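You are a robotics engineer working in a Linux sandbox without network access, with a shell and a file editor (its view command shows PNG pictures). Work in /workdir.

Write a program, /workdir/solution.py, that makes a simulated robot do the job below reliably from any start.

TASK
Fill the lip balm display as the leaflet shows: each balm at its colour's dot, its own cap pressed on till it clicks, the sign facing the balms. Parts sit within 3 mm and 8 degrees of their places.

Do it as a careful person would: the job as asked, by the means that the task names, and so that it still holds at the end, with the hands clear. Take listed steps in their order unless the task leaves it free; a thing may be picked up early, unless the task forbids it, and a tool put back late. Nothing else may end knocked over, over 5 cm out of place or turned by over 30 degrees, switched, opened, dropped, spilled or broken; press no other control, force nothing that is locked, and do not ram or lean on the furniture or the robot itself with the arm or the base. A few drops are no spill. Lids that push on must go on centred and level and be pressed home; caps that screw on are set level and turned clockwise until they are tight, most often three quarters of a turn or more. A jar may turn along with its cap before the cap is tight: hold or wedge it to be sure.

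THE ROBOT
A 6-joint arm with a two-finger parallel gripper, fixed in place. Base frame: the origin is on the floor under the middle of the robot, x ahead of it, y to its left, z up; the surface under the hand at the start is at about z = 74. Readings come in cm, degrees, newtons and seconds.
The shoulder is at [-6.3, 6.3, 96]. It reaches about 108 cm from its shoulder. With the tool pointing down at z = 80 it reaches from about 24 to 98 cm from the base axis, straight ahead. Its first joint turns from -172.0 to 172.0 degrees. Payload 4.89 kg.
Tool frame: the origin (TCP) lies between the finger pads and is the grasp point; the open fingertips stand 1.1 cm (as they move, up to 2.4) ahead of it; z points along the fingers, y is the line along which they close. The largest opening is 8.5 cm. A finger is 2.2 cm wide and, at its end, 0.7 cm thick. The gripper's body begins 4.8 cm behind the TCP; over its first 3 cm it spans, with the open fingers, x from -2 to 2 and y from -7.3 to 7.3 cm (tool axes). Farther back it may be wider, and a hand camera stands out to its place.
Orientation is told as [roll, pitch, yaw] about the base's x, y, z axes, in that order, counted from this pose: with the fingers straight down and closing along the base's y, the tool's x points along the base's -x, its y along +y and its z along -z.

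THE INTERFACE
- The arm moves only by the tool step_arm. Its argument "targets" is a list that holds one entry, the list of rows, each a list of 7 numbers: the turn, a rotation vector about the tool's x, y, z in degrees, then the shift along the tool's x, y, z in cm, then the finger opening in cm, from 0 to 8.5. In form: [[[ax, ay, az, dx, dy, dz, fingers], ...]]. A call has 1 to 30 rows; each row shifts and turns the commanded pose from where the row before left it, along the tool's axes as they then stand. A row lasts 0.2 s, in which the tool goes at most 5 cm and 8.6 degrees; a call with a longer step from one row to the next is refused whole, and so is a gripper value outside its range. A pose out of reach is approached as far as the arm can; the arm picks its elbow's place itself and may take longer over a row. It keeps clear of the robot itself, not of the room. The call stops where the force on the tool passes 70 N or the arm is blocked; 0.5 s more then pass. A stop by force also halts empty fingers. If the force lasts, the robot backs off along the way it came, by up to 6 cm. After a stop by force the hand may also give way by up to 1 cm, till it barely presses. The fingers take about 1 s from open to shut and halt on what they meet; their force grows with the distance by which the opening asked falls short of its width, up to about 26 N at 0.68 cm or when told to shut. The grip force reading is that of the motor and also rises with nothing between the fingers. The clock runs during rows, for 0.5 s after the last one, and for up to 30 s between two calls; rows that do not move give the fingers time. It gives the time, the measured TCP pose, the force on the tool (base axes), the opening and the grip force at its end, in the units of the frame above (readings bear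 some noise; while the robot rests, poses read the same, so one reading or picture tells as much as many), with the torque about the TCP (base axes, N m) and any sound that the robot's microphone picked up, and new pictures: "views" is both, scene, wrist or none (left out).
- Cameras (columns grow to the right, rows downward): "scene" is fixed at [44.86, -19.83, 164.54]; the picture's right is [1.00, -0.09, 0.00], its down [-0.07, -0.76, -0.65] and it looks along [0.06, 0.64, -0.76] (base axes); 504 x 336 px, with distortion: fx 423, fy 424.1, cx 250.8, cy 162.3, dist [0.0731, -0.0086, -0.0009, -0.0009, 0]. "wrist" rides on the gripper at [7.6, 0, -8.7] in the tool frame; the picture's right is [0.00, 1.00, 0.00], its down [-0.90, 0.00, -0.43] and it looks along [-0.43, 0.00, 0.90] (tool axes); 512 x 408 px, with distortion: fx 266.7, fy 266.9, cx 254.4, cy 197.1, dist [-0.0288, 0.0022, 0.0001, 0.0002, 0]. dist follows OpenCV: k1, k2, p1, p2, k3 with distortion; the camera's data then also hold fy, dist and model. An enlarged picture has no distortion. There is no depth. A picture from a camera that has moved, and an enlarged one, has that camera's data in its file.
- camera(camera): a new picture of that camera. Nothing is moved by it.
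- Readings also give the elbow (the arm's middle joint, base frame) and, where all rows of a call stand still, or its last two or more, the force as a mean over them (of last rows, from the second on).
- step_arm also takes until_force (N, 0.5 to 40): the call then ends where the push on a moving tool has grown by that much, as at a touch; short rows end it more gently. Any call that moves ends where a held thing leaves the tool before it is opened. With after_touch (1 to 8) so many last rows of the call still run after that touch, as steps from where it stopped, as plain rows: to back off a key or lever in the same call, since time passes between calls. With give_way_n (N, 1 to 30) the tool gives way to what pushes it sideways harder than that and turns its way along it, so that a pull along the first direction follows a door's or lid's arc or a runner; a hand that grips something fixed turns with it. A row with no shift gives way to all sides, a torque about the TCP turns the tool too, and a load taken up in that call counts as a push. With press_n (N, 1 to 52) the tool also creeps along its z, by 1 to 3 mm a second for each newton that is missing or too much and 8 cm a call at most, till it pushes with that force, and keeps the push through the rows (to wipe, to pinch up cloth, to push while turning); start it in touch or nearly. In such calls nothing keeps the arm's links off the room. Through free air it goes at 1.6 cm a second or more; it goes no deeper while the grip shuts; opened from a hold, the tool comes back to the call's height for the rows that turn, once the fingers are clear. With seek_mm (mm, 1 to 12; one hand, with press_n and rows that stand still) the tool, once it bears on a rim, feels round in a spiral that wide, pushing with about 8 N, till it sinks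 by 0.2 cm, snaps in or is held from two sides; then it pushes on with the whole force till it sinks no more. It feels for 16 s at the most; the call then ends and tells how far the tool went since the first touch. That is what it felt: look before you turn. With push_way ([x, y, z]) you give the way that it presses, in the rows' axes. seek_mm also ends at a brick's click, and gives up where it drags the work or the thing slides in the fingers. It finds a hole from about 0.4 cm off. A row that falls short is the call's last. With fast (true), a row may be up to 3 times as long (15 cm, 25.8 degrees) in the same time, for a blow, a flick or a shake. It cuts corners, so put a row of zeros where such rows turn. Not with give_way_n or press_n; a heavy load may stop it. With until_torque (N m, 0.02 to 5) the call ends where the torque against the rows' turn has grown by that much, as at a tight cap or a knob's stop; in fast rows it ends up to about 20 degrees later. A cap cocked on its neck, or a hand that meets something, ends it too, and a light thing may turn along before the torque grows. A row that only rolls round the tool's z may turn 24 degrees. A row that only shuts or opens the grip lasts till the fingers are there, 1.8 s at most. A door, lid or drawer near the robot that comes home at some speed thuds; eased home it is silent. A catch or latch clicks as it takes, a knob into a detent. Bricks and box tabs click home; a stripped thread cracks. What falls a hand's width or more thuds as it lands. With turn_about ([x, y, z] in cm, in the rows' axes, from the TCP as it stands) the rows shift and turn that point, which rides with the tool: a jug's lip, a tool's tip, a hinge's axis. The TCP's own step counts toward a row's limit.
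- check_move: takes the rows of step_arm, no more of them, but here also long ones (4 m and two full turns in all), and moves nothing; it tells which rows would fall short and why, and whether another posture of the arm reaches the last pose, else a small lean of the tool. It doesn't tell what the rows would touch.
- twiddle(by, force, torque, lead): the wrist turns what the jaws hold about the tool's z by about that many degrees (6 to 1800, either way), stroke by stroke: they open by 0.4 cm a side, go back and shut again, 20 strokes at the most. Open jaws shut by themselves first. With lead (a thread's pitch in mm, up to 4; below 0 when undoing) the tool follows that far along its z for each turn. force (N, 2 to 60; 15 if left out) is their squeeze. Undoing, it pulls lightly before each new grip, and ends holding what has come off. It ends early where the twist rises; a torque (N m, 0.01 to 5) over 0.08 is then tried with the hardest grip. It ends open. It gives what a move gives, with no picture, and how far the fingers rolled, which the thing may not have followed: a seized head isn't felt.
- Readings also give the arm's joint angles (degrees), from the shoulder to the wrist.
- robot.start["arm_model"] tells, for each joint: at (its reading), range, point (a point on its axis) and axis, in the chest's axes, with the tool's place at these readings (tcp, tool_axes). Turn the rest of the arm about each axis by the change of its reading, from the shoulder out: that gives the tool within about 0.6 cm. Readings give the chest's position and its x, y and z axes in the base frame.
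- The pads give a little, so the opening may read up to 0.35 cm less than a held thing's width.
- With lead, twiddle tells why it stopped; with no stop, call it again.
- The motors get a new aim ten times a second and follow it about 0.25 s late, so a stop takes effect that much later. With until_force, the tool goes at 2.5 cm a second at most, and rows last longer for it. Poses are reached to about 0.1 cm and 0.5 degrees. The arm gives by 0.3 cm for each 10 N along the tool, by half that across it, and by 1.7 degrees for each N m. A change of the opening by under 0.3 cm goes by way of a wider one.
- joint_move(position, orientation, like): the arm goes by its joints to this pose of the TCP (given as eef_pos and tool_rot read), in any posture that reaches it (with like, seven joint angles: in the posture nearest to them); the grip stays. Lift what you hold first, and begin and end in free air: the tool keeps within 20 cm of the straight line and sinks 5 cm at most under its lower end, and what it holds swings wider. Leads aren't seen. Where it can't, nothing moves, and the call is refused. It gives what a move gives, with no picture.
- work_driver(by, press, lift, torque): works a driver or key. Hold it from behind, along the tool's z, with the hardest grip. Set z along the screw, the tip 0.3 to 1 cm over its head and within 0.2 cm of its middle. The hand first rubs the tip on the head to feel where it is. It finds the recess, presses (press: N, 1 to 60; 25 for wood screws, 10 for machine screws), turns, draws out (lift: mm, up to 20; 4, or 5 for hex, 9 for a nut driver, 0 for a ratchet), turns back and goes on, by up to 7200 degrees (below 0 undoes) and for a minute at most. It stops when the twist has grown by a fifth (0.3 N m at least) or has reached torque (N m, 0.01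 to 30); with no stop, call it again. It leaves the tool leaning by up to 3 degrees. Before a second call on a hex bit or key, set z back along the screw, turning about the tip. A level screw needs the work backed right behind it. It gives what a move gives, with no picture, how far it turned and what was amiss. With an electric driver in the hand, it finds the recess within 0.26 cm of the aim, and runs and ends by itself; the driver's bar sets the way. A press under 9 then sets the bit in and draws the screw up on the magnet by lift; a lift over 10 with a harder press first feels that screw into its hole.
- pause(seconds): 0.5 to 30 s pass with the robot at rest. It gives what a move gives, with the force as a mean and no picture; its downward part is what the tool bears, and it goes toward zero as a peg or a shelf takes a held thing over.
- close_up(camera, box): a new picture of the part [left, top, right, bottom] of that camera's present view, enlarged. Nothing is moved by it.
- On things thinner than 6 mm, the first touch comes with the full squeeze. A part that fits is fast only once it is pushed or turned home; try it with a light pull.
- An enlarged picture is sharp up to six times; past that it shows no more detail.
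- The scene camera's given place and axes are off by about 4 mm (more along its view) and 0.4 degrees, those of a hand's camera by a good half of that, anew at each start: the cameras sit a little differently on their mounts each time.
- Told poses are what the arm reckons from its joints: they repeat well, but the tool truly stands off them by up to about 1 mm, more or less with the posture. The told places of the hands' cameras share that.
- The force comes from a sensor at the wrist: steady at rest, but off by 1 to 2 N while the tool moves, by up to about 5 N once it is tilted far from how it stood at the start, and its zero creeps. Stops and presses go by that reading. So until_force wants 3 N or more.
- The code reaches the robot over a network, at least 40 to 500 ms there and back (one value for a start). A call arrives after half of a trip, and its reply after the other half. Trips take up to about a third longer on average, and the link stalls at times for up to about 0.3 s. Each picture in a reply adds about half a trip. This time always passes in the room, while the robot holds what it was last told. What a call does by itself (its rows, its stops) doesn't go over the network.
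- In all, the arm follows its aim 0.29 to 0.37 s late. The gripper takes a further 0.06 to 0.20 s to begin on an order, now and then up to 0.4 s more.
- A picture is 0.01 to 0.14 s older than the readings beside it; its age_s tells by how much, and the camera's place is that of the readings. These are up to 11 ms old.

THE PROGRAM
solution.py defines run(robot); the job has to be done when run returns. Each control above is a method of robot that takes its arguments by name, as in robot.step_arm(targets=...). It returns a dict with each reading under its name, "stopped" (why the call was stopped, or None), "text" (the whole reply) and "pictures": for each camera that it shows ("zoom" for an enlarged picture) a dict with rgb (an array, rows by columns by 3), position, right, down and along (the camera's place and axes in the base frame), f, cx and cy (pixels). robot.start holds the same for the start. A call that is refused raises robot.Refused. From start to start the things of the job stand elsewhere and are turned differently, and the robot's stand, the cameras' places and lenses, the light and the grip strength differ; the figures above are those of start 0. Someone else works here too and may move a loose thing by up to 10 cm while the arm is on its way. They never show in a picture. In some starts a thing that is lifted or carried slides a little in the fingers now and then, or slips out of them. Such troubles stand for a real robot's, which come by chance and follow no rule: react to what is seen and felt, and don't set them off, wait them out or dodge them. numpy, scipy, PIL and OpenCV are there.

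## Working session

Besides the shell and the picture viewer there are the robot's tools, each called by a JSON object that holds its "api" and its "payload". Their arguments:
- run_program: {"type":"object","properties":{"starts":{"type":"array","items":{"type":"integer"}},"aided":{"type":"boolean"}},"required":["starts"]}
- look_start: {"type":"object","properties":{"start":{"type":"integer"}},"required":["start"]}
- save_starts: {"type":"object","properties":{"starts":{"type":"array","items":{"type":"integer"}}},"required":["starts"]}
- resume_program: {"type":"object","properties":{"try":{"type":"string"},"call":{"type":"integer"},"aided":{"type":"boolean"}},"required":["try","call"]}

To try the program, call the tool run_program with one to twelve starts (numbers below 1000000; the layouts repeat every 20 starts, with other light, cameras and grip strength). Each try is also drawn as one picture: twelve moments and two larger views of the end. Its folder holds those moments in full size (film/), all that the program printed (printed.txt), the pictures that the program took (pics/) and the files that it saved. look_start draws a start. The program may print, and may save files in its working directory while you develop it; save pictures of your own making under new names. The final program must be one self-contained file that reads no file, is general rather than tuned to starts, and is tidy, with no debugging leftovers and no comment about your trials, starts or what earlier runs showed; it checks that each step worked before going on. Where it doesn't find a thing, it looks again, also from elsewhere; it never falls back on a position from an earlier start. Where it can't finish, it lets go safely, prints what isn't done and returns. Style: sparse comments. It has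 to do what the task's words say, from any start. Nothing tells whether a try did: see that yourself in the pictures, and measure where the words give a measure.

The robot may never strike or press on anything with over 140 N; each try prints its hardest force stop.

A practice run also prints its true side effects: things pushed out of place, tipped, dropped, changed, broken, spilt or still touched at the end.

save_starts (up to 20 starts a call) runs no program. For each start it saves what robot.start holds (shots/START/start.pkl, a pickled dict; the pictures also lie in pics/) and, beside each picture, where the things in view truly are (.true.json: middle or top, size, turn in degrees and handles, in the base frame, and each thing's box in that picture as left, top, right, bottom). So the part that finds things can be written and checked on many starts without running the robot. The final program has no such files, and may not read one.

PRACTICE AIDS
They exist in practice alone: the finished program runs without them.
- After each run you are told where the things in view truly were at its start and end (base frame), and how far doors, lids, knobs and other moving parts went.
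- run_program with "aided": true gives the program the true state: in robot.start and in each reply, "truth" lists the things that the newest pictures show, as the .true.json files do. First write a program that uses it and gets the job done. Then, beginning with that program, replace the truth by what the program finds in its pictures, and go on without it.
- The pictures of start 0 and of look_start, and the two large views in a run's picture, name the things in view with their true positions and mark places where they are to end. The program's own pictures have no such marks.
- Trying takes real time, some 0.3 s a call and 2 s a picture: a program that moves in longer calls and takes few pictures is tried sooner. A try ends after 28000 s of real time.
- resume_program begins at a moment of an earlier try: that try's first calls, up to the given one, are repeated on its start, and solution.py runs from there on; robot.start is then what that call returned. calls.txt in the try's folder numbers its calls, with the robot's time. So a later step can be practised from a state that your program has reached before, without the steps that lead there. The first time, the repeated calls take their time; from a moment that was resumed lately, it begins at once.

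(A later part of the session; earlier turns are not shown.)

```bash
cd /workdir; cat dev/p3_*.py dev/p4_*.py
```

```text
# ---------------------------------------------------------------- the arm

# How far the arm yields to each newton.
GIVE = .035


class Kinematics:
    """The elbow-up, wrist-down posture of the arm, with sizes from the robot's own model."""

    def __init__(self, start):
        model = start['arm_model']
        points = np.array(model['point']) + start['chest position']
        side = unit(model['axis'][1])
        flat = lambda v: v - side * (v @ side)
        self.base, self.side_step = points[0], (points[6] - points[0]) @ side
        self.upper, self.fore = norm(flat(points[3] - points[1])), norm(flat(points[4] - points[3]))
        axis = unit(model['axis'][5])
        self.wrist_step = abs((points[6] - points[5]) @ axis)
        wrist = points[5] + axis * ((points[6] - points[5]) @ axis)
        self.hand = norm(np.array(model['tcp']) + start['chest position'] - wrist)

    def solve(self, T):
        """The last joint's angle and balls that fill the arm, or None out of reach."""
        wrist = T[:3, 3] - self.hand * T[:3, 2]
        offset = wrist - self.base
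        if norm(offset[:2]) < 27:
            return None
        swing = np.arctan2(offset[1], offset[0]) - np.arcsin(self.side_step / norm(offset[:2]))
        out, side = np.array([np.cos(swing), np.sin(swing), 0]), np.array([-np.sin(swing), np.cos(swing), 0])
        link = unit(np.cross(T[:3, 2], side))
        bend = wrist - self.wrist_step * link
        end = bend - (self.side_step - .7) * side
        reach = np.array([(end - self.base) @ out, end[2] - self.base[2]])
        span = norm(reach)
        if not 22 < span < self.upper + self.fore - 1. or abs(T[:3, 2] @ side) > .9:
            return None
        lift = np.arctan2(reach[1], reach[0]) + np.arccos(
            (self.upper ** 2 + span ** 2 - self.fore ** 2) / (2 * self.upper * span))
        elbow = self.base + self.upper * (np.cos(lift) * out + np.sin(lift) * Z)
        roll = np.degrees(np.arctan2(link @ T[:3, 1], -link @ T[:3, 0]))
        fold = wrap(np.degrees(np.arctan2(-(end - elbow)[2], (end - elbow) @ out) + np.arctan2(link[2], link @ out)))
        if abs(roll) > 168 or fold > 125:
            return None
        middles = np.vstack([wrist, bend, (bend + end) / 2, np.linspace(end, elbow, 6)])
        return roll, np.column_stack([middles, np.full(len(middles), 7.)]), np.degrees(swing)


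class Arm:
    """Moves the hand along straight lines and keeps track of the commanded pose."""

    def __init__(self, robot):
        self.robot, self.reading = robot, robot.start
        self.kinematics = Kinematics(robot.start)
        self.aim, self.opening = self.pose, 8.5
        self.sounds = []

    @property
    def pose(self):
        roll, pitch, yaw = self.reading['tool_rot']
        return pose(self.reading['eef_pos'], tool_axes(yaw, -pitch, roll))

    @property
    def width(self):
        return self.reading['width']

    @property
    def force(self):
        return np.array(self.reading.get('mean force', self.reading['force']))

    def angles(self, T):
        """Yaw, tilt and roll, with the yaw on the turn that the last joint can reach."""
        angles, solved = tool_angles(T), self.kinematics.solve(T)
        near = heading(T[:3, 3]) - 12 if solved is None else solved[2] - solved[0]
        angles[0] = near + wrap(angles[0] - near)
        return angles

    def between(self, start, goal, shares):
        first, last = self.angles(start), self.angles(goal)
        if np.allclose(start[:3, :3], goal[:3, :3], atol=1e-6):
            last = first
        return [pose(start[:3, 3] + s * (goal[:3, 3] - start[:3, 3]), tool_axes(*(first + s * (last - first))))
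                for s in shares]

    def steps_needed(self, start, goal, stride, swing):
        same = np.allclose(start[:3, :3], goal[:3, :3], atol=1e-6)
        turned = 0 if same else norm(self.angles(goal) - self.angles(start))
        return max(1, int(np.ceil(max(norm(goal[:3, 3] - start[:3, 3]) / stride, turned / swing))))

    def send(self, rows, **options):
        self.reading = self.robot.step_arm(targets=[[[float(v) for v in row] for row in rows]], **options)
        if self.reading.get('heard'):
            self.sounds.append(str(self.reading['heard']))
        stopped = self.reading['stopped']
        if stopped and 'until_force' in options:
            self.take_bearings()
        elif stopped or norm((self.pose - self.aim)[:3, 3]) > .8:
            self.aim = self.pose
        return stopped

    def take_bearings(self, offset=0.):
        """Sets the commanded position by the measured one."""
        self.aim = pose(self.pose[:3, 3] + offset, self.aim[:3, :3])

    def line(self, goal, stride=4., **options):
        """Goes straight to goal, gently at both ends; returns why it stopped short, or None."""
        count = self.steps_needed(self.aim, goal, stride, 1.8 * stride if stride > 1 else 3.)
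        paces = np.ones(count) if count < 3 or stride < 1 else np.r_[.3, .7, np.ones(count - 1), .7, .3]
        poses = [self.aim] + self.between(self.aim, goal, np.cumsum(paces) / paces.sum())
        for first in range(0, len(paces), 29):
            chain = poses[first:first + 30]
            steps = [inverse(a) @ b for a, b in zip(chain, chain[1:])]
            rows = [[*Rotation.from_matrix(s[:3, :3]).as_rotvec(degrees=True).round(5), *s[:3, 3], self.opening]
                    for s in steps]
            self.aim = chain[-1]
            stopped = self.send(rows + [[0, 0, 0, 0, 0, 0, self.opening]], **options)
            if stopped:
                return stopped
        return None

    def seek(self, way, force):
        """Feels round for an opening while pressing along way."""
        stopped = self.send([[0, 0, 0, 0, 0, 0, self.opening]] * 3, press_n=force, seek_mm=4,
                            push_way=[float(v) for v in way @ self.aim[:3, :3]])
        self.take_bearings(0 if stopped else GIVE * force * way)

    def grip(self, opening):
        if opening != self.opening:
            self.opening = opening
            self.send([[0, 0, 0, 0, 0, 0, opening]])


# ---------------------------------------------------------------- the desk and moving about it

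PULLS = (0, 6, 13, 22, 32)


class Desk:
    """What is known of the desk: the mat's and the block's poses, and where each part is."""

    def __init__(self):
        self.mat = self.block = None
        self.loose = {}
        self.fitted = {}

    @property
    def height(self):
        return self.mat[2, 3]

    def on_mat(self, x, y, z=0.):
        return apply(self.mat, (x, y, z))

    def parts(self):
        return list(self.loose) + list(self.fitted)

    def part_pose(self, part):
        return self.block @ self.fitted[part] if part in self.fitted else self.loose[part]

    def has_home(self, part):
        return self.block is not None and (part[0] != 'cap' or ('balm', part[1]) in self.fitted)

    def home(self, part):
        """Where the part belongs, in the block's frame; a cap follows the lean of its balm."""
        kind, colour = part
        if kind == 'cap':
            return self.fitted.get(('balm', colour), self.home(('balm', colour))) @ pose(NECK_FOOT * Z)
        return pose((0, SLOT_Y, -SOCKET_DEPTH) if kind == 'sign' else (HOLE_X[colour], HOLE_Y, -SOCKET_DEPTH))

    def is_home(self, part, T):
        offset = inverse(self.block @ self.home(part)) @ T
        return (norm(offset[:2, 3]) < (.7 if part[0] == 'cap' else .35) and abs(offset[2, 3]) < .35
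                and angle(offset[:3, 2], Z) < 10 and (part != SIGN or offset[1, 1] > 0))

    def supports(self):
        block = [] if self.block is None else placed(self.block, [BLOCK_BODY])
        return placed(self.mat, [DESK, MAT] + RACKS) + block

    def part_solids(self, skip=()):
        return [s for p in self.parts() if p not in skip for s in placed(self.part_pose(p), part_solids(*p))]

    def solids(self, skip=()):
        return self.supports() + placed(self.mat, HOLDERS + LEAFLET + WALLS) + self.part_solids(skip)


class Hand:
    """Plans and makes moves that keep the hand, its load and the arm clear of the desk's things."""

    def __init__(self, robot, desk):
        self.robot, self.desk, self.arm = robot, desk, Arm(robot)
        self.mount_error, self.gains = np.eye(4), np.ones(3)
        self.lens = View(robot.start['pictures']['wrist'])
        self.mount = inverse(self.arm.pose) @ self.lens.told
        self.load = None

    @property
    def holding(self):
        return self.load[0] if self.load else None

    def span(self):
        return round(max(self.arm.width, self.arm.opening), 1)

    def gap(self, T, solids, width=None, load=None):
        solved = self.arm.kinematics.solve(T)
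        if solved is None:
            return -9.
        gap = min(clearance(moved_balls(T, hand_balls(width or self.span())), solids), clearance(solved[1], solids))
        if load and gap > 0:
            gap = min(gap, clearance(moved_balls(T @ load[1], part_balls(load[0][0])), solids))
        return gap

    def is_free(self, corners, solids, need):
        if any(self.gap(T, solids, load=self.load) < need for T in corners):
            return False
        for start, goal in zip(corners, corners[1:]):
            count = self.arm.steps_needed(start, goal, 1.5, 6.)
            shares = sorted(np.arange(1, count) / count, key=lambda s: round(s * count) % 4)
            if any(self.gap(T, solids, load=self.load) < need for T in self.arm.between(start, goal, shares)):
                return False
        return True

    def lowest(self, T):
        balls = moved_balls(T, hand_balls(self.span()))
        if self.load:
            balls = np.vstack([balls, moved_balls(T @ self.load[1], part_balls(self.load[0][0]))])
        return (balls[:, 2] - balls[:, 3]).min()

    def over(self, T, height):
        """T raised till all that the hand carries is this high over the desk."""
        return shifted(T, max(0, self.desk.height + height - self.lowest(T)) * Z)

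    def route(self, goal):
        """Corners of a free way to goal: straight if that is short, else up, across and down."""
        ends, solids = (self.arm.aim, goal), self.desk.solids()
        gaps = [self.gap(T, solids, load=self.load) for T in ends]
        needs, way = [min(1.5, gap - .1) for gap in gaps], norm((goal - ends[0])[:2, 3])
        if gaps[1] < 0:
            return None
        if way < 6 and self.arm.steps_needed(*ends, 99, 45) < 2 and self.is_free(ends, solids, min(needs)):
            return [goal]

        @lru_cache(None)
        def climb(end, height, pull):
            """Corners from one end up to this height, drawn out from under the shelves by pull."""
            T = ends[end]
            for share, first in product((0, 1), (0, min(height, 8.5))) if pull else [(0, 0)]:
                front = self.desk.on_mat(share * apply(inverse(self.desk.mat), T[:3, 3])[0], -20) - T[:3, 3]
                top = shifted(self.over(T, height), unit(front * (1, 1, 0)) * min(pull, norm(front[:2])))
                corners = [T, self.over(T, first), top]
                if self.is_free(corners, solids, needs[end]):
                    return corners
            return None

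        # Loads travel low, so that they do not fall far.
        heights = (3.5, 6.5, 9, 12, 16, 22) if self.load else (9, 12, 16, 22)
        ways = {(h, h, a, b) for h, a, b in product(heights, PULLS, PULLS)}
        ways |= {(g, h, 0, 0) for g, h in product(heights[:4], repeat=2) if self.load}
        for first, last, *pulls in sorted(ways, key=lambda w: ((w[0] + w[1]) / 2 + w[2] + w[3], w)):
            up = climb(0, first, pulls[0])
            down = up and climb(1, last, pulls[1])
            if down and self.is_free([up[-1], down[-1]], solids, 1.5):
                return up[1:] + down[::-1]
        return None

    def travel(self, goal, route=None):
        route = route or self.route(goal)
        if route is None:
            raise Trouble('no free way for the hand')
        for corner in route:
            step = (corner - self.arm.aim)[:3, 3]
            sinking = self.load and step[2] < 0 and np.allclose(corner[:3, :3], self.arm.aim[:3, :3])
            if np.allclose(corner, self.arm.aim, atol=1e-4):
                continue
            if sinking and np.allclose(corner, goal) and norm(step) < 9:
                self.move(corner, .5, until_force=6)
            else:
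                self.move(corner, 3.4 if self.load else 4.4)
        if norm((self.arm.pose - self.arm.aim)[:3, 3]) > .2:
            self.arm.take_bearings()

    def move(self, goal, stride=2., **options):
        stopped = self.arm.line(goal, stride, **options)
        if stopped:
            raise Trouble(stopped.split(';')[0])

    def rise(self, height):
        self.move(shifted(self.arm.aim, height * Z), 1.5)

    def travel_to_first(self, goals):
        for goal in goals:
            route = self.route(goal)
            if route:
                self.travel(goal, route)
                return goal
        return None

    def view_poses(self, target, spot, choices, skip=()):
        """Those (yaw, tilt) choices that put target at spot in the tool's frame, with a free sight of it."""
        solids, screens = self.desk.solids(), self.desk.solids(skip)
        for yaw, tilt in choices:
            axes = tool_axes(yaw, tilt)
            T = pose(target - axes @ spot, axes)
            sight = target - (T @ self.mount)[:3, 3]
            depth = first_hit(screens, target - sight, unit(sight)[None])[1][0]
            if depth > norm(sight) - .7 and self.gap(T, solids, load=self.load) > 1:
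                yield T

    def snap(self, points=None, margin=1., with_load=True):
        """A wrist picture, enlarged about these points if any are given."""
        if points is None:
            reply, name = self.robot.camera(camera='wrist'), 'wrist'
        else:
            self.lens.pose = self.arm.pose @ self.mount @ self.mount_error
            points = np.reshape(points, (-1, 3))
            pixels, size = self.lens.project(points), self.lens.size
            low, high = pixels.min(0), pixels.max(0)
            share = ((high - low + 2 * margin * self.lens.scale(points.mean(0))) / size).max()
            extent = np.clip(share, 1 / 6, 1) * size
            corner = np.clip((low + high - extent) / 2, 0, size - extent)
            frame = [int(v) for v in np.r_[corner, corner + extent]]
            reply, name = self.robot.close_up(camera='wrist', box=frame), 'zoom'
        blockers = hand_solids(self.arm.width)
        if self.load and with_load:
            blockers += placed(self.load[1], part_solids(*self.holding))
        return View(reply['pictures'][name], placed(self.arm.pose, blockers)).corrected(self.mount_error, self.gains)
```

```bash
cd /workdir; cat dev/p5_*.py dev/p6_*.py
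```

```text
# ---------------------------------------------------------------- finding things

BLOCK_SPREAD = np.array([1, 1, 1, 3, 3, 3.])
WIDE_REACHES = (.8, .6, .4, .25, .15, .1, .1)
LEAST_AGREEMENT = .4
GRID_STEP = .2
GRID = GRID_STEP * np.stack(np.meshgrid(np.arange(-19, 20), np.arange(-19, 20)), -1)
CIRCLE = np.column_stack([BEARINGS, np.zeros(len(BEARINGS))])
SLOPES = [turn(Z, yaw) @ turn(Y, tilt) @ Z for tilt in range(6, 80, 14) for yaw in range(0, 360, 20)]


def middle_of(kind, T):
    return apply(T, (0, 0, SIGN_HALF[2] if kind == 'sign' else LENGTH[kind] / 2))


def turned_over(kind, T):
    """The same coloured stretch, with foot and top exchanged."""
    return T @ pose((0, 0, sum(PAINTED[kind])), turn(Y, 180))


def is_same(kind, A, B, reach, degrees):
    """Whether two poses cover the same place, whichever end is the top."""
    middle = (0, 0, np.mean(PAINTED[kind]))
    between = angle(A[:3, 2], B[:3, 2])
    return norm(apply(A, middle) - apply(B, middle)) < reach and min(between, 180 - between) <= degrees


def guess_block(views, z):
    """Block poses that would explain the coloured dots in the pictures, likeliest first."""
    dots = []
    for view in views:
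        for colour in COLOURS:
            for blob in view.blobs(colour, view.scale(view.at_height(view.centre, z))):
                point = view.at_height(blob.middle, z)
                slant = abs(unit(point - view.eye)[2])
                if .2 < blob.area / view.scale(point) ** 2 / slant < 1.7 and not blob.cut:
                    dots.append((HOLE_X[colour], point))
    found = []
    for (xa, a), (xb, b) in combinations(dots, 2):
        if xa != xb and abs(norm(b - a) / abs(xb - xa) - 1) < .12:
            way = unit((b - a) * (xb - xa))
            near = [(x, p) for x, p in dots if norm(a + (x - xa) * way - p) < 1]
            axes = turn(Z, heading(way))
            origin = np.mean([p - axes @ (x, DOT_Y, 0) for x, p in near], 0)
            found.append((len({x for x, _ in near}), abs(xb - xa), pose(origin, axes)))
    return [T for count, _, T in sorted(found, key=lambda f: f[:2], reverse=True) if count >= 3]


def calibrate(views, block_poses):
    """The error of the camera's mount that makes the block stand still from view to view."""
    marks = np.array([(x, y, 0) for x in HOLE_X.values() for y in (DOT_Y, HOLE_Y, SLOT_Y)])
    seen = [(view.project(apply(T, marks)), view.shows(apply(T, marks))) for view, T in zip(views, block_poses)]

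    def misses(x):
        points, parts = apply(block_poses[0] @ twist(x[:6]), marks), [x[6:9] / 3, x[9:] * 20]
        for view, (pixels, shown) in zip(views, seen):
            view.pose = view.told @ twist(x[6:])
            parts.append((view.project(points) - pixels)[shown].ravel() / (.25 * view.scale(points.mean(0))))
        return np.concatenate(parts)

    x = least_squares(misses, np.zeros(12), x_scale=[1, 1, 1, .05, .05, .05] * 2).x
    error = .25 * np.sqrt(np.mean(misses(x)[6:] ** 2))
    return twist(x[6:]), block_poses[0] @ twist(x[:6]), error


def is_upright(T):
    return abs(T[2, 2]) > .7


def is_leaning(T):
    return .19 < abs(T[2, 2]) < .998


def patch_outline(view, kind, T):
    """How far the coloured stretch reaches along each bearing; a balm's neck hides the far half of its rim."""
    eye, rims = apply(inverse(T), view.eye), []
    for s, side in zip(PAINTED[kind], (-1, 1)):
        hidden = kind == 'balm' and side * (eye[2] - s) > 0
        rims.append(CIRCLE[(CIRCLE @ unit(eye * (1, 1, 0)) > -.3) | (not hidden)] * RADIUS[kind] + Z * s)
    return (view.project(apply(T, np.vstack(rims))) @ BEARINGS.T).max(0)


def guess_part(view, blob, kind, supports):
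    """The standing and the lying pose on each support that would best give this patch."""
    middle, found = np.mean(PAINTED[kind]), {}
    for axis, floors in product([Z] + [turn(Z, a) @ X for a in range(0, 180, 12)], (supports[:2], supports)):
        pixel, lift = blob.middle, middle if axis[2] else RADIUS[kind]
        for _ in range(2):
            ray = view.rays(pixel)
            index, depth = first_hit(floors, view.eye - lift * Z, ray[None])
            centre = view.eye + min(depth[0], 200) * ray
            T = along(centre - axis * middle, axis)
            miss = blob.outline - patch_outline(view, kind, T)
            shift = 2 * miss @ BEARINGS / len(BEARINGS)
            pixel = pixel + shift
        error, key = np.std(miss - BEARINGS @ shift), (axis[2], index[0])
        if index[0] >= 0 and error < found.get(key, (.7 * view.scale(centre),))[0]:
            found[key] = error, T
    return [T for _, T in found.values()]


def guess_leaning(sightings, kind, desk):
    """Poses at any slope and height, where the lines of sight to two patches meet over the desk."""
    middle, fixed = np.mean(PAINTED[kind]), desk.solids(ROUND_PARTS)
    centres, found = [], []
    for pair in combinations(sorted(sightings, key=lambda s: -s[1].area)[:12], 2):
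        eyes, rays = np.array([v.eye for v, _ in pair]), np.array([v.rays(blob.middle) for v, blob in pair])
        depths = np.linalg.lstsq(rays.T * (1, -1), eyes[1] - eyes[0], rcond=None)[0]
        a, b = eyes + depths[:, None] * rays
        centre = (a + b) / 2
        if (angle(*rays) < 15 or norm(a - b) > .7 or centre[2] > desk.height + 11
                or clearance(np.r_[centre, 0][None], fixed) < .4 or any(norm(centre - c) < .5 for c in centres)):
            continue
        centres.append(centre)
        found.append(min((along(centre - axis * middle, axis) for axis in SLOPES), key=lambda T: sum(
            abs(blob.outline - patch_outline(view, kind, T)).mean() / view.scale(centre) for view, blob in pair)))
    return found


def agreement(views, part, T, others):
    """From 0 to 1, how well the pictures show the part's colour where this pose has it, and nowhere near."""
    solids, middle = placed(T, part_solids(*part)), middle_of(part[0], T)
    paints = np.array([s.paint or '' for s in solids] + [''])
    areas = np.zeros(3)
    for view in views:
        pixels = view.project(middle) + GRID * view.scale(middle)
        if not view.inside(pixels).any():
            continue
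        rays = view.rays(pixels)
        index, depth = first_hit(solids, view.eye, rays)
        expected = paints[index] == part[1]
        near = view.inside(pixels) & (cv2.dilate(expected.astype(np.uint8), np.ones((11, 11), np.uint8)) > 0)
        depth = np.where(index >= 0, depth, norm(middle - view.eye))[near]
        screens = view.blockers + list(others)
        front, ahead = first_hit(screens, view.eye, rays[near])
        known = (ahead > depth - .3) & ~np.array([s.paint == part[1] for s in screens] + [False])[front]
        seen, expected = view.sample(part[1], pixels)[near][known], expected[near][known]
        areas += GRID_STEP ** 2 * np.array([seen[expected].sum(), (1 - seen[expected]).sum(), seen[~expected].sum()])
    both, missing, extra = areas
    # Lettering hides part of a balm's colour.
    return both / (both + missing * (.4 if part[0] == 'balm' else .8) + 2.5 * extra + .5)


def settle(views, part, T, others):
    """Fits a part that rests on something; several pictures can tell its height and slope too."""
    free = len(views) > 1
    if is_leaning(T):
        spread = (1, 1, 1, 20, 20, .01) if free else (.06, .06, .06, .5, .5, .01)
    elif is_upright(T):
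        spread = (1, 1, .06, .5, .5, .01)
    else:
        spread = (.3 if free else .06, 1, 1, 20, 8 if free else .5, .01)
    return fit_edges(views, part_solids(*part), T, np.array(spread), others, (.5, .35, .2, .12, .1)).pose


def candidates(part, views, desk):
    """(Agreement, pose) for the places where a loose part may be, best first; which end is its top is left open."""
    (kind, colour), supports = part, desk.supports()
    marks = [] if desk.block is None else placed(desk.block, block_marks())
    twins = [s._replace(half=s.half + .15) for s in desk.part_solids([part]) + marks if s.paint == colour]
    others = desk.solids([part]) + twins
    solid = supports[:2] + placed(desk.mat, HOLDERS + LEAFLET)
    guesses = [desk.loose[part]] if part in desk.loose else []
    guesses += [desk.block @ desk.home(part)] if desk.has_home(part) else []
    sightings = []
    for view in views:
        for blob in view.blobs(colour, view.scale(view.at_height(view.centre, desk.height))):
            point = view.at_height(blob.middle, desk.height + 1)
            x, y, _ = apply(inverse(desk.mat), point)
            on_desk = DESK_X[0] < x < DESK_X[1] and DESK_Y[0] < y < DESK_Y[1] + 4
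            if on_desk and .7 < blob.area / view.scale(point) ** 2 < 16:
                sightings.append((view, blob))
                guesses += guess_part(view, blob, kind, supports)
    guesses += guess_leaning(sightings, kind, desk)

    def ranked(poses):
        poses = [T for T in poses if clearance(moved_balls(T, part_balls(kind)), solid) > -.9
                 and clearance(moved_balls(T, part_balls(kind)[3:]), supports[2:]) > -.9]
        values = [agreement(views, part, T, others) * (.88 if is_leaning(T) else 1) for T in poses]
        return sorted(zip(values, poses), key=lambda c: -c[0])

    tried = []
    for value, T in ranked(guesses):
        close = [other for other in tried if is_same(kind, T, other, 4, 90) and is_leaning(T) == is_leaning(other)]
        if value > .15 and len(tried) < 8 and len(close) < 3 and not any(is_same(kind, T, c, .4, 15) for c in close):
            tried.append(T)
    return [c for c in ranked(settle(views, part, T, others) for T in tried) if c[0] > LEAST_AGREEMENT]


def locate(parts, views, desk):
    """Poses for those of the parts that the pictures show; a balm and its cap may not share a patch."""
    found = {}
    for colour in COLOURS:
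        own = [part for part in parts if part[1] == colour]
        options = [candidates(part, views, desk) + [(LEAST_AGREEMENT, None)] for part in own]
        picks = [pick for pick in product(*options) if len(pick) < 2 or any(T is None for _, T in pick)
                 or norm(pick[0][1][:2, 3] - pick[1][1][:2, 3]) > 4]
        best = max(picks, key=lambda pick: sum(value for value, _ in pick))
        found.update({part: T for part, (_, T) in zip(own, best) if T is not None})
    return found


def white_outline(views, T, others):
    """How sharp the pictures are where a balm in this pose would have its white foot and neck."""
    solids = [s._replace(paint=None if s.paint else 'print') for s in placed(T, part_solids('balm', 'red'))]
    slopes = [np.zeros(1)]
    for view in views:
        for _, points, normals in visible_edges(view, solids, others):
            s = apply(inverse(T), points)[:, 2]
            keep = (abs(s - PAINTED['balm'][0]) > .1) & (abs(s - PAINTED['balm'][1]) > .1)
            span = int(.07 * view.scale(points[0])) + 1
            lines = view.project(points)[:, None] + np.arange(-span, span + 1.)[:, None] * normals[:, None]
            light = np.log(view.sample('rgb', lines) + .05)
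            slopes.append(np.minimum(norm(np.gradient(light, axis=1)).max(1), .12)[keep])
    return np.concatenate(slopes).mean()


def hollowness(view, T):
    """How uneven the end of a cap that faces the camera is, or None if it cannot be seen well."""
    facing = unit(view.eye - middle_of('cap', T)) @ T[:3, 2]
    rings = np.array([CIRCLE * r + Z * (LENGTH['cap'] if facing > 0 else 0) for r in (.15, .35, .52, .6, .73)])
    points = apply(T, rings)
    if abs(facing) < .3 or not view.shows(points).all():
        return None
    light = view.sample('dark', view.project(points))
    return abs(light[4] - light[3]).mean() + light[:4].std()


def is_reversed(views, kind, T, others):
    """Whether this pose has top and foot the wrong way round, or None if the pictures do not tell."""
    if kind == 'balm':
        as_is, reverse = (white_outline(views, P, others) + 1e-6 for P in (T, turned_over(kind, T)))
        note('ends', as_is / reverse)
        if is_upright(T):
            return as_is / reverse < (.7 if T[2, 2] > 0 else 1.4)
        return None if 1 / 1.3 < as_is / reverse < 1.3 else as_is < reverse
    ends = [(hollowness(view, T), (view.eye - middle_of(kind, T)) @ T[:3, 2] > 0) for view in views]
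    note('ends', ends)
    votes = {(hollow > .3) == is_top for hollow, is_top in ends if hollow is not None}
    return votes.pop() if len(votes) == 1 else None


# ---------------------------------------------------------------- choosing grasps and places

Grasp = namedtuple('Grasp', 'pose opening')
TIP = 2.39
# Where the fingertips come to lie, from the part's foot.
GRIP_AT = {'balm': 2.7, 'cap': .35, 'sign': 7.6}
THICKNESS = {'balm': 1.6, 'cap': 1.7, 'sign': .4}
# How far each part goes in past its mouth, and how high over that it is lined up.
TRAVEL = {'balm': SOCKET_DEPTH, 'cap': LENGTH['balm'] - NECK_FOOT, 'sign': SOCKET_DEPTH}
HOVER = 1.2
MOST_TILT_TO_FIT, MOST_TILT_TO_STAND = 33, 62
# The camera would meet the desk beyond this tilt; a squat cap rights itself from what is left.
MOST_TILT_WITH_CAP = 45


def is_endwise(held):
    return abs(held[1, 2]) > .45


def upright_tilt(held):
    """The tilt of the hand at which a part with this pose in the tool's frame stands upright."""
    axis = TOOL_DOWN @ held[:3, 2]
    return 90. if is_endwise(held) else np.degrees(np.arctan2(axis[0], axis[2]))


def in_hand(tool, T, kind):
    """The pose that a part takes in the tool's frame once the pads have centred it."""
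    held = inverse(tool) @ T
    if is_endwise(held):
        axis = Y * np.sign(held[1, 2])
        return along(middle_of(kind, held) * (1, 0, 1) - axis * LENGTH[kind] / 2, axis)
    z, y = unit(held[:3, 2] * (1, 0, 1)), Y * (np.sign(held[1, 1]) if kind == 'sign' else 1)
    return pose(held[:3, 3] * (1, 0, 1), np.column_stack([np.cross(y, z), y, z]))


def resting(kind, T, floor):
    """The pose that a part settles into when it is let go just over the floor."""
    middle = middle_of(kind, T)
    if is_upright(T):
        return pose((*middle[:2], floor))
    axis = unit(T[:3, 2] * (1, 1, 0))
    return along(np.r_[middle[:2], floor + RADIUS[kind]] - axis * LENGTH[kind] / 2, axis)


def grasp_options(kind, T):
    """Yields (cost, tool pose, width); cheapest are those from which the part can be fitted or stood up."""
    axis, width = T[:3, 2], THICKNESS[kind]

    def at(tip, axes, width=width):
        return pose(tip - tip_ahead(max(width, 1.7)) * axes[:, 2], axes), width

    if kind == 'sign':
        for yaw, tilt in product((0, 180), (0, 10, -10, 20, -20, 30, -30)):
            yield abs(tilt) / 8, *at(apply(T, GRIP_AT[kind] * Z), T[:3, :3] @ tool_axes(yaw, tilt))
    elif is_upright(T):
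        tilts = (0, 7, -7, 14, -14, 22, -22, 30, -30) if axis[2] > 0 else (45, -45, 35, -35, 55, -55, 22, -22, 0)
        foot, up = (T[:3, 3], axis) if axis[2] > 0 else (apply(T, LENGTH[kind] * Z), -axis)
        for lift, tilt, yaw in product((0, .6), tilts, range(0, 360, 15)):
            axes, rise = tool_axes(yaw, tilt), max(GRIP_AT[kind], .25 + 1.1 * abs(np.sin(np.radians(tilt))))
            askew = max(0, abs(axes[:, 1] @ up) - .06)
            cost = abs(angle(-axes[:, 2], up) - tilts[0]) / 8 + 8 * lift + 30 * askew
            yield cost, *at(foot + (rise + lift) * up, axes)
    else:
        leans, slides = (45, 40, 50, 35, 55, 30, 60, 15, 0, -15, -30), (0, -2, 1.5) if kind == 'balm' else (0,)
        for slide, roll, lift, side, lean in product(slides, (0, 15, -15), (0, .2, .45), (1, -1), leans):
            sin, cos = abs(np.sin(np.radians(lean))), np.cos(np.radians(lean))
            tip = apply(T, (1.1 * cos + (.05 if kind == 'cap' else 2.3) + slide) * Z)
            tip[2] += .2 + lift + 1.1 * sin - RADIUS[kind] + abs(roll) / 50
            cost = abs(lean - 45) / 15 if lean >= 30 else 8 + abs(lean) / 15
            axes = tool_axes(heading(-side * axis), side * lean, roll)
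            yield cost + 5 * lift + 3 * abs(slide) + abs(roll) / 2, *at(tip, axes)
        # Where it lies against something, it is taken by its ends or askew, to be laid down in the open.
        yaws = (90, -90) if kind == 'balm' else [yaw for yaw in range(0, 360, 15) if yaw % 180]
        for yaw, tilt, offset, lift in product(yaws, (0, 15, -15, 30, -30), (0, .5, -.5, .9, -.9), (0, .3)):
            axes = tool_axes(heading(axis) + yaw, tilt)
            across = abs(axes[:, 1] @ axis)
            tip = middle_of(kind, T) + offset * unit(axes[:, 0] * (1, 1, 0)) + (lift + abs(tilt) / 54 - .6) * Z
            cost = (10 if kind == 'cap' else 20) + 6 * (across < .99) + 2 * abs(offset) + abs(tilt) / 15 + 5 * lift
            yield cost, *at(tip, axes, LENGTH[kind] * across + width * np.sqrt(1.001 - across ** 2))


def by_cost(options, extra_cost):
    """Yields the options in the order of their cost plus a dearer extra one, which is None where they fail."""
    waiting = []
    for cost, option in sorted(options, key=lambda o: o[0]) + [(np.inf, None)]:
        waiting.sort(key=lambda w: w[0])
        while waiting and waiting[0][0] <= cost:
            yield waiting.pop(0)[1]
        extra = None if option is None else extra_cost(option)
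        if extra is not None:
            waiting.append((cost + extra, option))


class Planner:
    """Lists the hand's poses for taking and leaving parts, best first."""

    def __init__(self, hand):
        self.hand, self.desk = hand, hand.desk

    def turn_cost(self, T):
        """Prefers the middle of the wrist's range and, with a load, little turning."""
        arm, radial = self.hand.arm, abs(wrap(tool_angles(T)[0] - heading(T[:3, 3]))) / 150
        return radial / 2 + norm(arm.angles(T) - arm.angles(arm.aim)) / 70 if self.hand.load else radial

    def crowding(self, T, rise, opening, solids, wanted=1.):
        """A cost for coming down to T among these solids, or None if the hand would touch them."""
        if self.hand.gap(T, solids[:2], opening) < .03:
            return None
        gap = self.hand.gap(T, solids[2:], opening)
        for share in (1, .5, .25):
            gap = min(gap, self.hand.gap(shifted(T, share * rise * Z), solids[2:], opening)) if gap > 0 else gap
        return 5 * max(0, wanted - gap) ** 2 / wanted ** 2 if gap > .12 else None

    def approach_rise(self, T):
        return max(5., self.desk.height + 8.3 - apply(T, TIP * Z)[2])

    def grasp_cost(self, part, grasp):
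        desk = self.desk
        on_its_balm = part[0] == 'cap' and is_same('cap', desk.loose[part], desk.block @ desk.home(part), 2.2, 30)
        solids = desk.solids([part, ('balm', part[1])] if on_its_balm else [part])
        return self.crowding(grasp.pose, self.approach_rise(grasp.pose), grasp.opening, solids)

    def grasps(self, part, T):
        options = [(cost + self.turn_cost(G) + dearer, Grasp(G, round(min(width + room, 8.5), 1)))
                   for cost, G, width in grasp_options(part[0], T) for room, dearer in ((1.6, 0), (.8, 1.2))]
        return by_cost(options, lambda grasp: self.grasp_cost(part, grasp))

    def fittings(self, part, held):
        """Tool poses that hold the part in its place."""
        kind, goal = part[0], self.desk.block @ self.desk.home(part)
        if abs(upright_tilt(held)) > MOST_TILT_TO_FIT:
            return iter(())
        solids = self.desk.solids([part, ('balm', part[1])])
        mouth = apply(goal, TRAVEL[kind] * Z * (kind != 'cap'))

        def extra_cost(T):
            cost = self.crowding(T, TRAVEL[kind] + HOVER, round(THICKNESS[kind] + .8, 1), solids)
            eye = (shifted(T, (TRAVEL[kind] + HOVER) * Z) @ self.hand.mount)[:3, 3]
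            hidden = (first_hit(solids, eye, unit(mouth + CIRCLE - eye))[1] < norm(mouth - eye) - 1.5).mean()
            return None if cost is None else cost + 2 * hidden

        poses = [goal @ pose(axes=turn(Z, spin)) @ inverse(held) for spin in range(0, 1 if kind == 'sign' else 360, 15)]
        return by_cost([(self.turn_cost(T), T) for T in poses], extra_cost)

    def rests(self, part, held):
        """Tool poses that leave the part on a free patch of the desk: upright if that can be, else lying."""
        kind, tilt = part[0], upright_tilt(held)
        if abs(tilt) > MOST_TILT_TO_STAND:
            tilt -= 90 * np.sign(tilt)
        if kind == 'cap':
            tilt = min(tilt, MOST_TILT_WITH_CAP)
        solids, here = self.desk.solids([part]), self.hand.arm.pose[:3, 3]
        opening = round(max(self.hand.arm.width, THICKNESS[kind]) + 1.6, 1)
        options = []
        for x, y in product(range(-45, 46, 5), (-14, -18, -22)):
            spot = self.desk.on_mat(x, y)
            room = clearance(np.array([[*spot + Z, 0]]), solids[2:])
            if room < 4.5 or not 42 < norm(spot[:2]) < 80:
                continue
            for yaw in range(0, 360, 30):
                T = pose(spot, tool_axes(yaw, tilt))
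                ends = apply(T @ held, [0 * Z, LENGTH[kind] * Z])
                low = ends[:, 2].min() - RADIUS[kind] * norm((T @ held)[:2, 2])
                low = min(low, apply(T, [(-1.1, 0, TIP), (1.1, 0, TIP)])[:, 2].min() - .06)
                T = shifted(T, spot - np.r_[ends.mean(0)[:2], low])
                options.append((norm((spot - here)[:2]) / 15 + (9 - room) / 3 + self.turn_cost(T), T))

        def extra_cost(T):
            next_grasps = islice(grasp_options(kind, resting(kind, T @ held, self.desk.height)), 48)
            if any(self.crowding(G, 6, 3.3, solids) == 0 for cost, G, _ in next_grasps if cost < .5):
                return self.crowding(T, 6, opening, solids, 2.5)
            return None

        return by_cost(options, extra_cost)
```

```bash
cd /workdir; cat dev/p7_*.py
```

```text
# ---------------------------------------------------------------- looking

FAR_SPOT, NEAR_SPOT = np.array([-2.9, 0, 25.7]), np.array([0, 0, 11.])
# Sweeps over the desk: where to look, in the mat's frame, and how the hand is turned from facing the wall.
SWEEPS = ([(-36, -8, 0), (-12, -8, 0), (12, -8, 0), (36, -8, 0)],
          [(42, 3, -45), (20, 0, 30), (-5, 0, -40), (-25, 3, 50), (-45, 3, -30)],
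          [(-45, -24, 0), (-15, -24, 0), (15, -24, 0), (45, -24, -30)])


def name_of(part):
    return ' '.join(word for word in part[::-1] if word)


class Eyes:
    """Finds and measures things with the hand's camera, and notes them on the desk."""

    def __init__(self, hand):
        self.hand, self.desk = hand, hand.desk
        self.ends_known, self.confirmed, self.seen_in = set(), set(), {}
        pictures, fingers = hand.robot.start['pictures'], placed(hand.arm.pose, hand_solids(hand.arm.width))
        self.first_views = View(pictures['scene']), View(pictures['wrist'], fingers)

    def forget(self, part):
        self.ends_known.discard(part)
        self.seen_in.pop(part, None)

    def look_from(self, target, spot, yaw, tilts=(0, 8, 16, 24), skip=()):
        """Brings the camera to see the target, as near to this yaw as it can; False if it cannot."""
        turns = sorted(product((0, 15, -15, 30, -30, 50, -50), tilts), key=lambda c: abs(c[0]) / 2 + abs(c[1] - tilts[0]))
        choices = [(yaw + by, tilt) for by, tilt in turns]
        return self.hand.travel_to_first(self.hand.view_poses(target, spot, choices, skip)) is not None

    def sweep(self, stops):
        views = []
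        for x, y, yaw in stops:
            if self.look_from(self.desk.on_mat(x, y), FAR_SPOT, heading(self.desk.mat[:3, 1]) + yaw, skip=self.desk.parts()):
                views.append(self.hand.snap())
        return views

    def find_mat(self):
        """Finds the mat, and confirms it from near the robot before the hand goes over the desk."""
        hand, views = self.hand, list(self.first_views)
        centre = np.r_[views[0].at_height(views[0].centre, TABLE_GUESS + 9)[:2], TABLE_GUESS + MAT_HEIGHT]
        for by in (0, -25, 25):
            facing = heading(centre - hand.arm.kinematics.base) + by
            spot = hand.arm.kinematics.base * (1, 1, 0) + turn(Z, facing) @ (47, 0, TABLE_GUESS + 31)
            hand.move(pose(spot, tool_axes(facing, 32)), 4.)
            views.append(hand.snap())
            place, yaw, score = fit_mat(views, centre, heading(centre) - 90, 40, 88)
            note('mat', place, yaw, score, fit_mat(views[2:], np.r_[place, centre[2]], yaw, 3, 3)[2])
            if fit_mat(views[2:], np.r_[place, centre[2]], yaw, 3, 3)[2] > .2:
                self.place_mat(place, yaw, TABLE_GUESS)
                return
        raise Trouble('the mat is not to be seen')

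    def place_mat(self, place, yaw, height):
        self.desk.mat = pose((*place, height), turn(Z, yaw))
        self.desk.loose[SIGN] = self.desk.mat @ SIGN_HOME

    def refit_mat(self, views):
        place, yaw, score = fit_mat(views, self.desk.on_mat(0, 0, MAT_HEIGHT), heading(self.desk.mat[:3, 0]), 4, 4)
        note('mat again', place, yaw, score)
        if score < .3:
            raise Trouble('the mat is not where it seemed to be')
        self.place_mat(place, yaw, self.desk.height)

    def balance_colours(self, views):
        points = apply(self.desk.mat, [(x, y, 0) for x in range(-45, 46, 3) for y in (-14, -20, -26, -30)])
        seen = [view.sample('rgb', view.project(points))[view.shows(points)] / view.gains for view in views]
        tint = np.median(np.vstack(seen), 0)
        self.hand.gains = np.clip(DESK_TINT * tint[1] / tint, .8, 1.2)
        note('gains', self.hand.gains)

    def fit_block(self, views, start, spread=BLOCK_SPREAD, reaches=WIDE_REACHES):
        inserts = [s for part, T in self.desk.fitted.items() for s in placed(start @ T, part_solids(*part))]
        fit = fit_edges(views, block_marks(), start, spread, inserts + self.desk.part_solids(self.desk.fitted), reaches)
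        note('block', fit.share, fit.count, (fit.pose - start)[:3, 3])
        return fit.pose if fit.share > .55 and fit.count > 60 else None

    def find_block(self, views):
        """Looks for the block in these pictures, and for as long as need be in further ones."""
        for stops in ((),) + SWEEPS:
            views = views + self.sweep(stops)
            guesses = guess_block(views, self.desk.height + BLOCK_HEIGHT + MAT_HEIGHT / 2)
            guesses = ([] if self.desk.block is None else [self.desk.block]) + guesses[:4]
            for group, guess in product([views] + [[view] for view in views[-5:]], guesses):
                found = self.fit_block(group, guess)
                if found is not None:
                    self.desk.block = found
                    return
        raise Trouble('the block is not to be seen')

    def block_picture(self, xs=(-11, 11)):
        return self.hand.snap(apply(self.desk.block, [(x, y, 0) for x in xs for y in (-3.6, 3.2)]))

    def calibrate(self, far_views):
        """Learns how the camera sits on the hand, and the desk's height, from the block seen from several sides."""
        desk, views, poses = self.desk, [], []
        facing = heading(desk.mat[:3, 1])
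        for yaw, tilt in [(-90, 0), (-30, 0), (0, 25), (30, 0), (90, 0), (0, -15)] * 3:
            if len(views) < 6 and self.look_from(apply(desk.block, .01 * Z), np.array([2., 0, 14]), facing + yaw, (tilt,)):
                view = self.block_picture()
                found = self.fit_block([view], desk.block)
                if found is None:
                    views, poses = [], []
                    self.find_block([self.hand.snap()])
                else:
                    views.append(view), poses.append(found)
        if len(views) < 3:
            raise Trouble('too few views of the block')
        for view in far_views:
            found = self.fit_block([view], poses[0])
            if found is not None:
                views.append(view), poses.append(found)
        mount_error, block, error = calibrate(views, poses)
        note('calibrated', len(views), error, mount_error[:3, 3])
        if error > .06:
            raise Trouble('the views of the block disagree')
        self.hand.mount_error, desk.block = mount_error, block
        base = apply(inverse(desk.mat) @ block, ball_grid(np.linspace(-12, 12, 49), (-3.5, 0, 3.5), (-BLOCK_HEIGHT,), 0)[:, :3])
        on_mat = (abs(base[:, :2]) < MAT_HALF).all(1)
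        desk.mat = shifted(desk.mat, Z * (base[:, 2] - MAT_HEIGHT * on_mat).min())
        note('height', desk.height)

    def find_parts(self, views):
        """Finds all loose balms and caps anew; those that the pictures do not show keep their last place."""
        desk = self.desk
        before = {part: desk.loose.pop(part) for part in ROUND_PARTS if part in desk.loose}
        for _ in range(2):
            missing = [part for part in ROUND_PARTS if part not in desk.parts() and part != self.hand.holding]
            desk.loose.update(locate(missing, views, desk))
        self.ends_known.clear()
        self.seen_in = {part: views for part in desk.loose}
        note('survey', len(views), [name_of(p) for p in ROUND_PARTS if p not in desk.parts()])
        desk.loose = {**before, **desk.loose}

    def survey(self):
        """Finds the mat, the block and the parts, and learns the camera's errors on the way."""
        self.find_mat()
        views = self.sweep(SWEEPS[0])
        self.refit_mat(views)
        self.balance_colours(views)
        self.find_block(views)
        self.calibrate(views)
        views = [view.corrected(self.hand.mount_error, self.hand.gains) for view in views]
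        self.refit_mat(views)
        for stops in ((),) + SWEEPS[1:]:
            if len(self.desk.parts()) < len(PARTS):
                views = views + self.sweep(stops)
                self.find_parts(views)

    def search(self, part, near=None):
        """Sweeps the desk, and looks about the place where it was lost; returns whether the part was seen."""
        if part == SIGN:
            return self.find_sign()
        views, around = [], []
        if near is not None:
            x, y, _ = apply(inverse(self.desk.mat), near)
            around = [[(x, y, -50), (x, y, 50)]]
        for stops in [SWEEPS[0]] + around + list(SWEEPS[1:]):
            views = views + self.sweep(stops)
            if stops is SWEEPS[0]:
                self.find_block(views)
            self.find_parts(views)
            if part in self.desk.loose:
                self.inspect(part)
                return True
        return False

    def part_picture(self, part):
        kind = part[0]
        return self.hand.snap(middle_of(kind, self.desk.part_pose(part)), 4.2 if kind == 'balm' else 2.8)

    def measure_loose(self, part, views):
        """Measures a loose part, and tells its top from its foot if the pictures show that."""
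        desk, kind = self.desk, part[0]
        before, others = desk.loose[part], desk.solids([part])
        T = locate([part], views, desk).get(part)
        if T is None:
            del desk.loose[part]
            raise Trouble(f'the {name_of(part)} is not where it was')
        T = settle(views[-1:], part, T if T[:3, 2] @ before[:3, 2] > 0 else turned_over(kind, T), others)
        if not is_same(kind, T, before, 1.5, 25):
            self.ends_known.discard(part)
        wrong_way = is_reversed([v for v in views if v.scale(T[:3, 3]) > 25], kind, T, others)
        if wrong_way is not None:
            T = turned_over(kind, T) if wrong_way else T
            self.ends_known.add(part)
        note('examined', part, len(views), wrong_way, middle_of(kind, T), T[:3, 2])
        desk.loose[part], self.seen_in[part] = T, views

    def examine(self, part):
        """Takes one more close look at a loose part, which may have been moved."""
        view, T, others = self.part_picture(part), self.desk.loose[part], self.desk.solids([part])
        if view.shows(apply(T, part_balls(part[0])[:, :3]), others).any():
            unmoved = agreement([view], part, settle([view], part, T, others), others) > LEAST_AGREEMENT
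            self.measure_loose(part, (self.seen_in.get(part, []) if unmoved else []) + [view])

    def inspect(self, part):
        """Looks at a lying or fallen part from several sides until it is clear which end is its top."""
        T, views = self.desk.loose[part], []
        middle = middle_of(part[0], T)
        yaws = [heading(T[:3, 2]) + by for by in (0, 180, 90, 270)]
        for yaw in sorted(yaws, key=lambda yaw: abs(wrap(yaw - heading(middle)))):
            if self.look_from(middle, NEAR_SPOT, yaw, (10, 20, 0, -10), [part]):
                views = views + [self.part_picture(part)]
                if len(views) > 1:
                    self.measure_loose(part, views)
                    if part in self.ends_known:
                        return

    def examine_sign(self):
        self.desk.loose[SIGN] = self.measure_sign(self.sign_pictures())
        if self.desk.loose[SIGN] is None:
            del self.desk.loose[SIGN]
            raise Trouble('the sign is not where it was')

    def find_sign(self):
        """Looks whether the sign has fallen back into its holder or into the slot."""
        desk = self.desk
        for T in (desk.mat @ SIGN_HOME, desk.block @ desk.home(SIGN)):
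            desk.loose[SIGN] = T
            if self.measure_sign(self.sign_pictures()) is not None:
                return True
        del desk.loose[SIGN]
        return False

    def sign_pictures(self):
        """Two pictures of the sign's printed face."""
        views, T = [], self.desk.part_pose(SIGN)
        for by in (-30, 30, 0, -55, 55):
            if len(views) < 2 and self.look_from(middle_of('sign', T), np.array([0, 0, 14.]), heading(T[:3, 1]) + by,
                                                 (15, 25, 5, -5), self.desk.parts()):
                views.append(self.hand.snap(middle_of('sign', T), 12))
        return views

    def measure_sign(self, views):
        """The sign's pose, if these pictures show its outline and the stripe on its face."""
        T, others = self.desk.part_pose(SIGN), self.desk.solids([SIGN])[2:]
        spread, fits = np.array([1, 1, .5, 4, 1, 3.]), []
        for y, first in product((0, .5, -.5, 1.2, -1.2), (0, 3)):
            fits.append(fit_edges(views, [SIGN_FACE, SIGN_TOP], T @ pose(y * Y), spread, others, WIDE_REACHES[first:], T))
            if fits[-1].share > .9:
                break
        best = max(fits, key=lambda fit: fit.share)
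        stripe = [view.sample(colour, view.project(points))[view.shows(points, others)]
                  for view in views for colour in COLOURS for points in [apply(best.pose, STRIPE[colour])]]
        stripe = np.mean([seen.max() for seen in stripe if len(seen)] or [0])
        note('sign', len(fits), best.share, best.count, stripe, middle_of('sign', best.pose))
        return best.pose if best.share > .78 and stripe > .25 else None

    def measure_load(self, resting=False):
        """Measures how the held part sits in the fingers; unless it still rests on something, it may have slid."""
        hand = self.hand
        (part, held), tool = hand.load, hand.arm.pose
        kind, T = part[0], tool @ held
        if part == SIGN:
            view, shape = hand.snap(apply(T, [(x, 0, 10) for x in (1.5 * held[0, 0], 9 * held[0, 0])]), .7, False), [SIGN_TOP]
        else:
            view, shape = hand.snap(middle_of(kind, T), 2.8 if kind == 'balm' else 2, False), part_solids(*part)
        if resting:
            starts, spread = [T], (.2, .08, .08) if is_upright(T) else (.08, .08, .2)
        else:
            ways = [-Z] if abs(upright_tilt(held)) < 20 else [-Z, tool[:3, 2], unit(tool[:3, 2] * 1.4 + Z)]
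            starts = [T] + [shifted(T, slide * way) for way in ways for slide in (.35, .7, 1.1)]
            spread = (.03 if len(ways) == 1 else .3, .05, .4)
        turns = (.2, .2, .4) if part == SIGN else (.3, 1., .01)
        others = self.desk.part_solids()
        fits = [fit_edges([view], shape, start, np.r_[spread, turns], others, (.25, .15, .1, .08, .08)) for start in starts]
        best = max(fits, key=lambda fit: fit.share + (part != SIGN and agreement([view], part, fit.pose, others)))
        drift = inverse(T) @ best.pose
        note('load', best.share, best.count, best.swell, drift[:3, 3], np.degrees(cv2.Rodrigues(drift[:3, :3])[0]))
        hand.load = part, inverse(tool) @ best.pose

    def measure_place(self, part):
        """Measures the block about the part's place and, for a cap, its balm; False if the hand had to leave."""
        desk, (kind, colour) = self.desk, part
        middle = np.clip(HOLE_X.get(colour, 0), -5, 5)
        view = self.block_picture((-11, 11) if part == SIGN else (middle - 6, middle + 6))
        found = self.fit_block([view], desk.block, np.array([.5, .5, .2, 1, 1, 2.]))
        if found is None:
            self.find_block([self.hand.snap()])
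            return False
        desk.block, balm = found, ('balm', colour)
        if kind == 'cap':
            found = self.measure_fitted(balm, [self.hand.snap(apply(desk.part_pose(balm), 4.5 * Z), 2.8)])
            if found is not None:
                desk.fitted[balm] = inverse(desk.block) @ found
            elif balm not in self.confirmed:
                self.check_fitted(balm, [])
                self.confirmed.add(balm)
                return False
        return True

    def measure_fitted(self, part, views):
        """The part's pose, if these pictures show it in its place."""
        desk, kind = self.desk, part[0]
        if part == SIGN:
            found = self.measure_sign(views)
            return found if found is not None and desk.is_home(part, found) else None
        T, others = desk.block @ desk.home(part), desk.solids([part])
        spread = np.array((.04, .04, .1, 2, 2, .01) if kind == 'balm' else (.15, .15, .15, 2, 2, .01))
        found = fit_edges(views, part_solids(*part), T, spread, others, (.4, .25, .15, .1, .1)).pose
        dots = [s._replace(half=s.half + .15) for s in placed(desk.block, block_marks()) if s.paint == part[1]]
        value = agreement(views, part, found, others + dots)
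        note('fitted', part, value, (inverse(T) @ found)[:3, 3], angle(found[:3, 2], T[:3, 2]))
        return found if value > LEAST_AGREEMENT and desk.is_home(part, found) else None

    def check_fitted(self, part, views):
        """Checks that a part sits in its place; where these pictures leave doubt, looks from other sides."""
        desk = self.desk
        if self.measure_fitted(part, views) is not None:
            return
        middle = apply(desk.part_pose(part), (0 if part[0] == 'cap' else 4) * Z)
        for by in () if part == SIGN else (0, 60, -60, 180):
            if (self.look_from(middle, NEAR_SPOT, heading(desk.block[:3, 1]) + by, (20, 10, 0), desk.parts())
                    and self.measure_fitted(part, [self.part_picture(part)]) is not None):
                return
        del desk.fitted[part]
        if part[0] == 'balm':
            desk.fitted.pop(('cap', part[1]), None)
        raise Trouble(f'the {name_of(part)} is not in its place')
```

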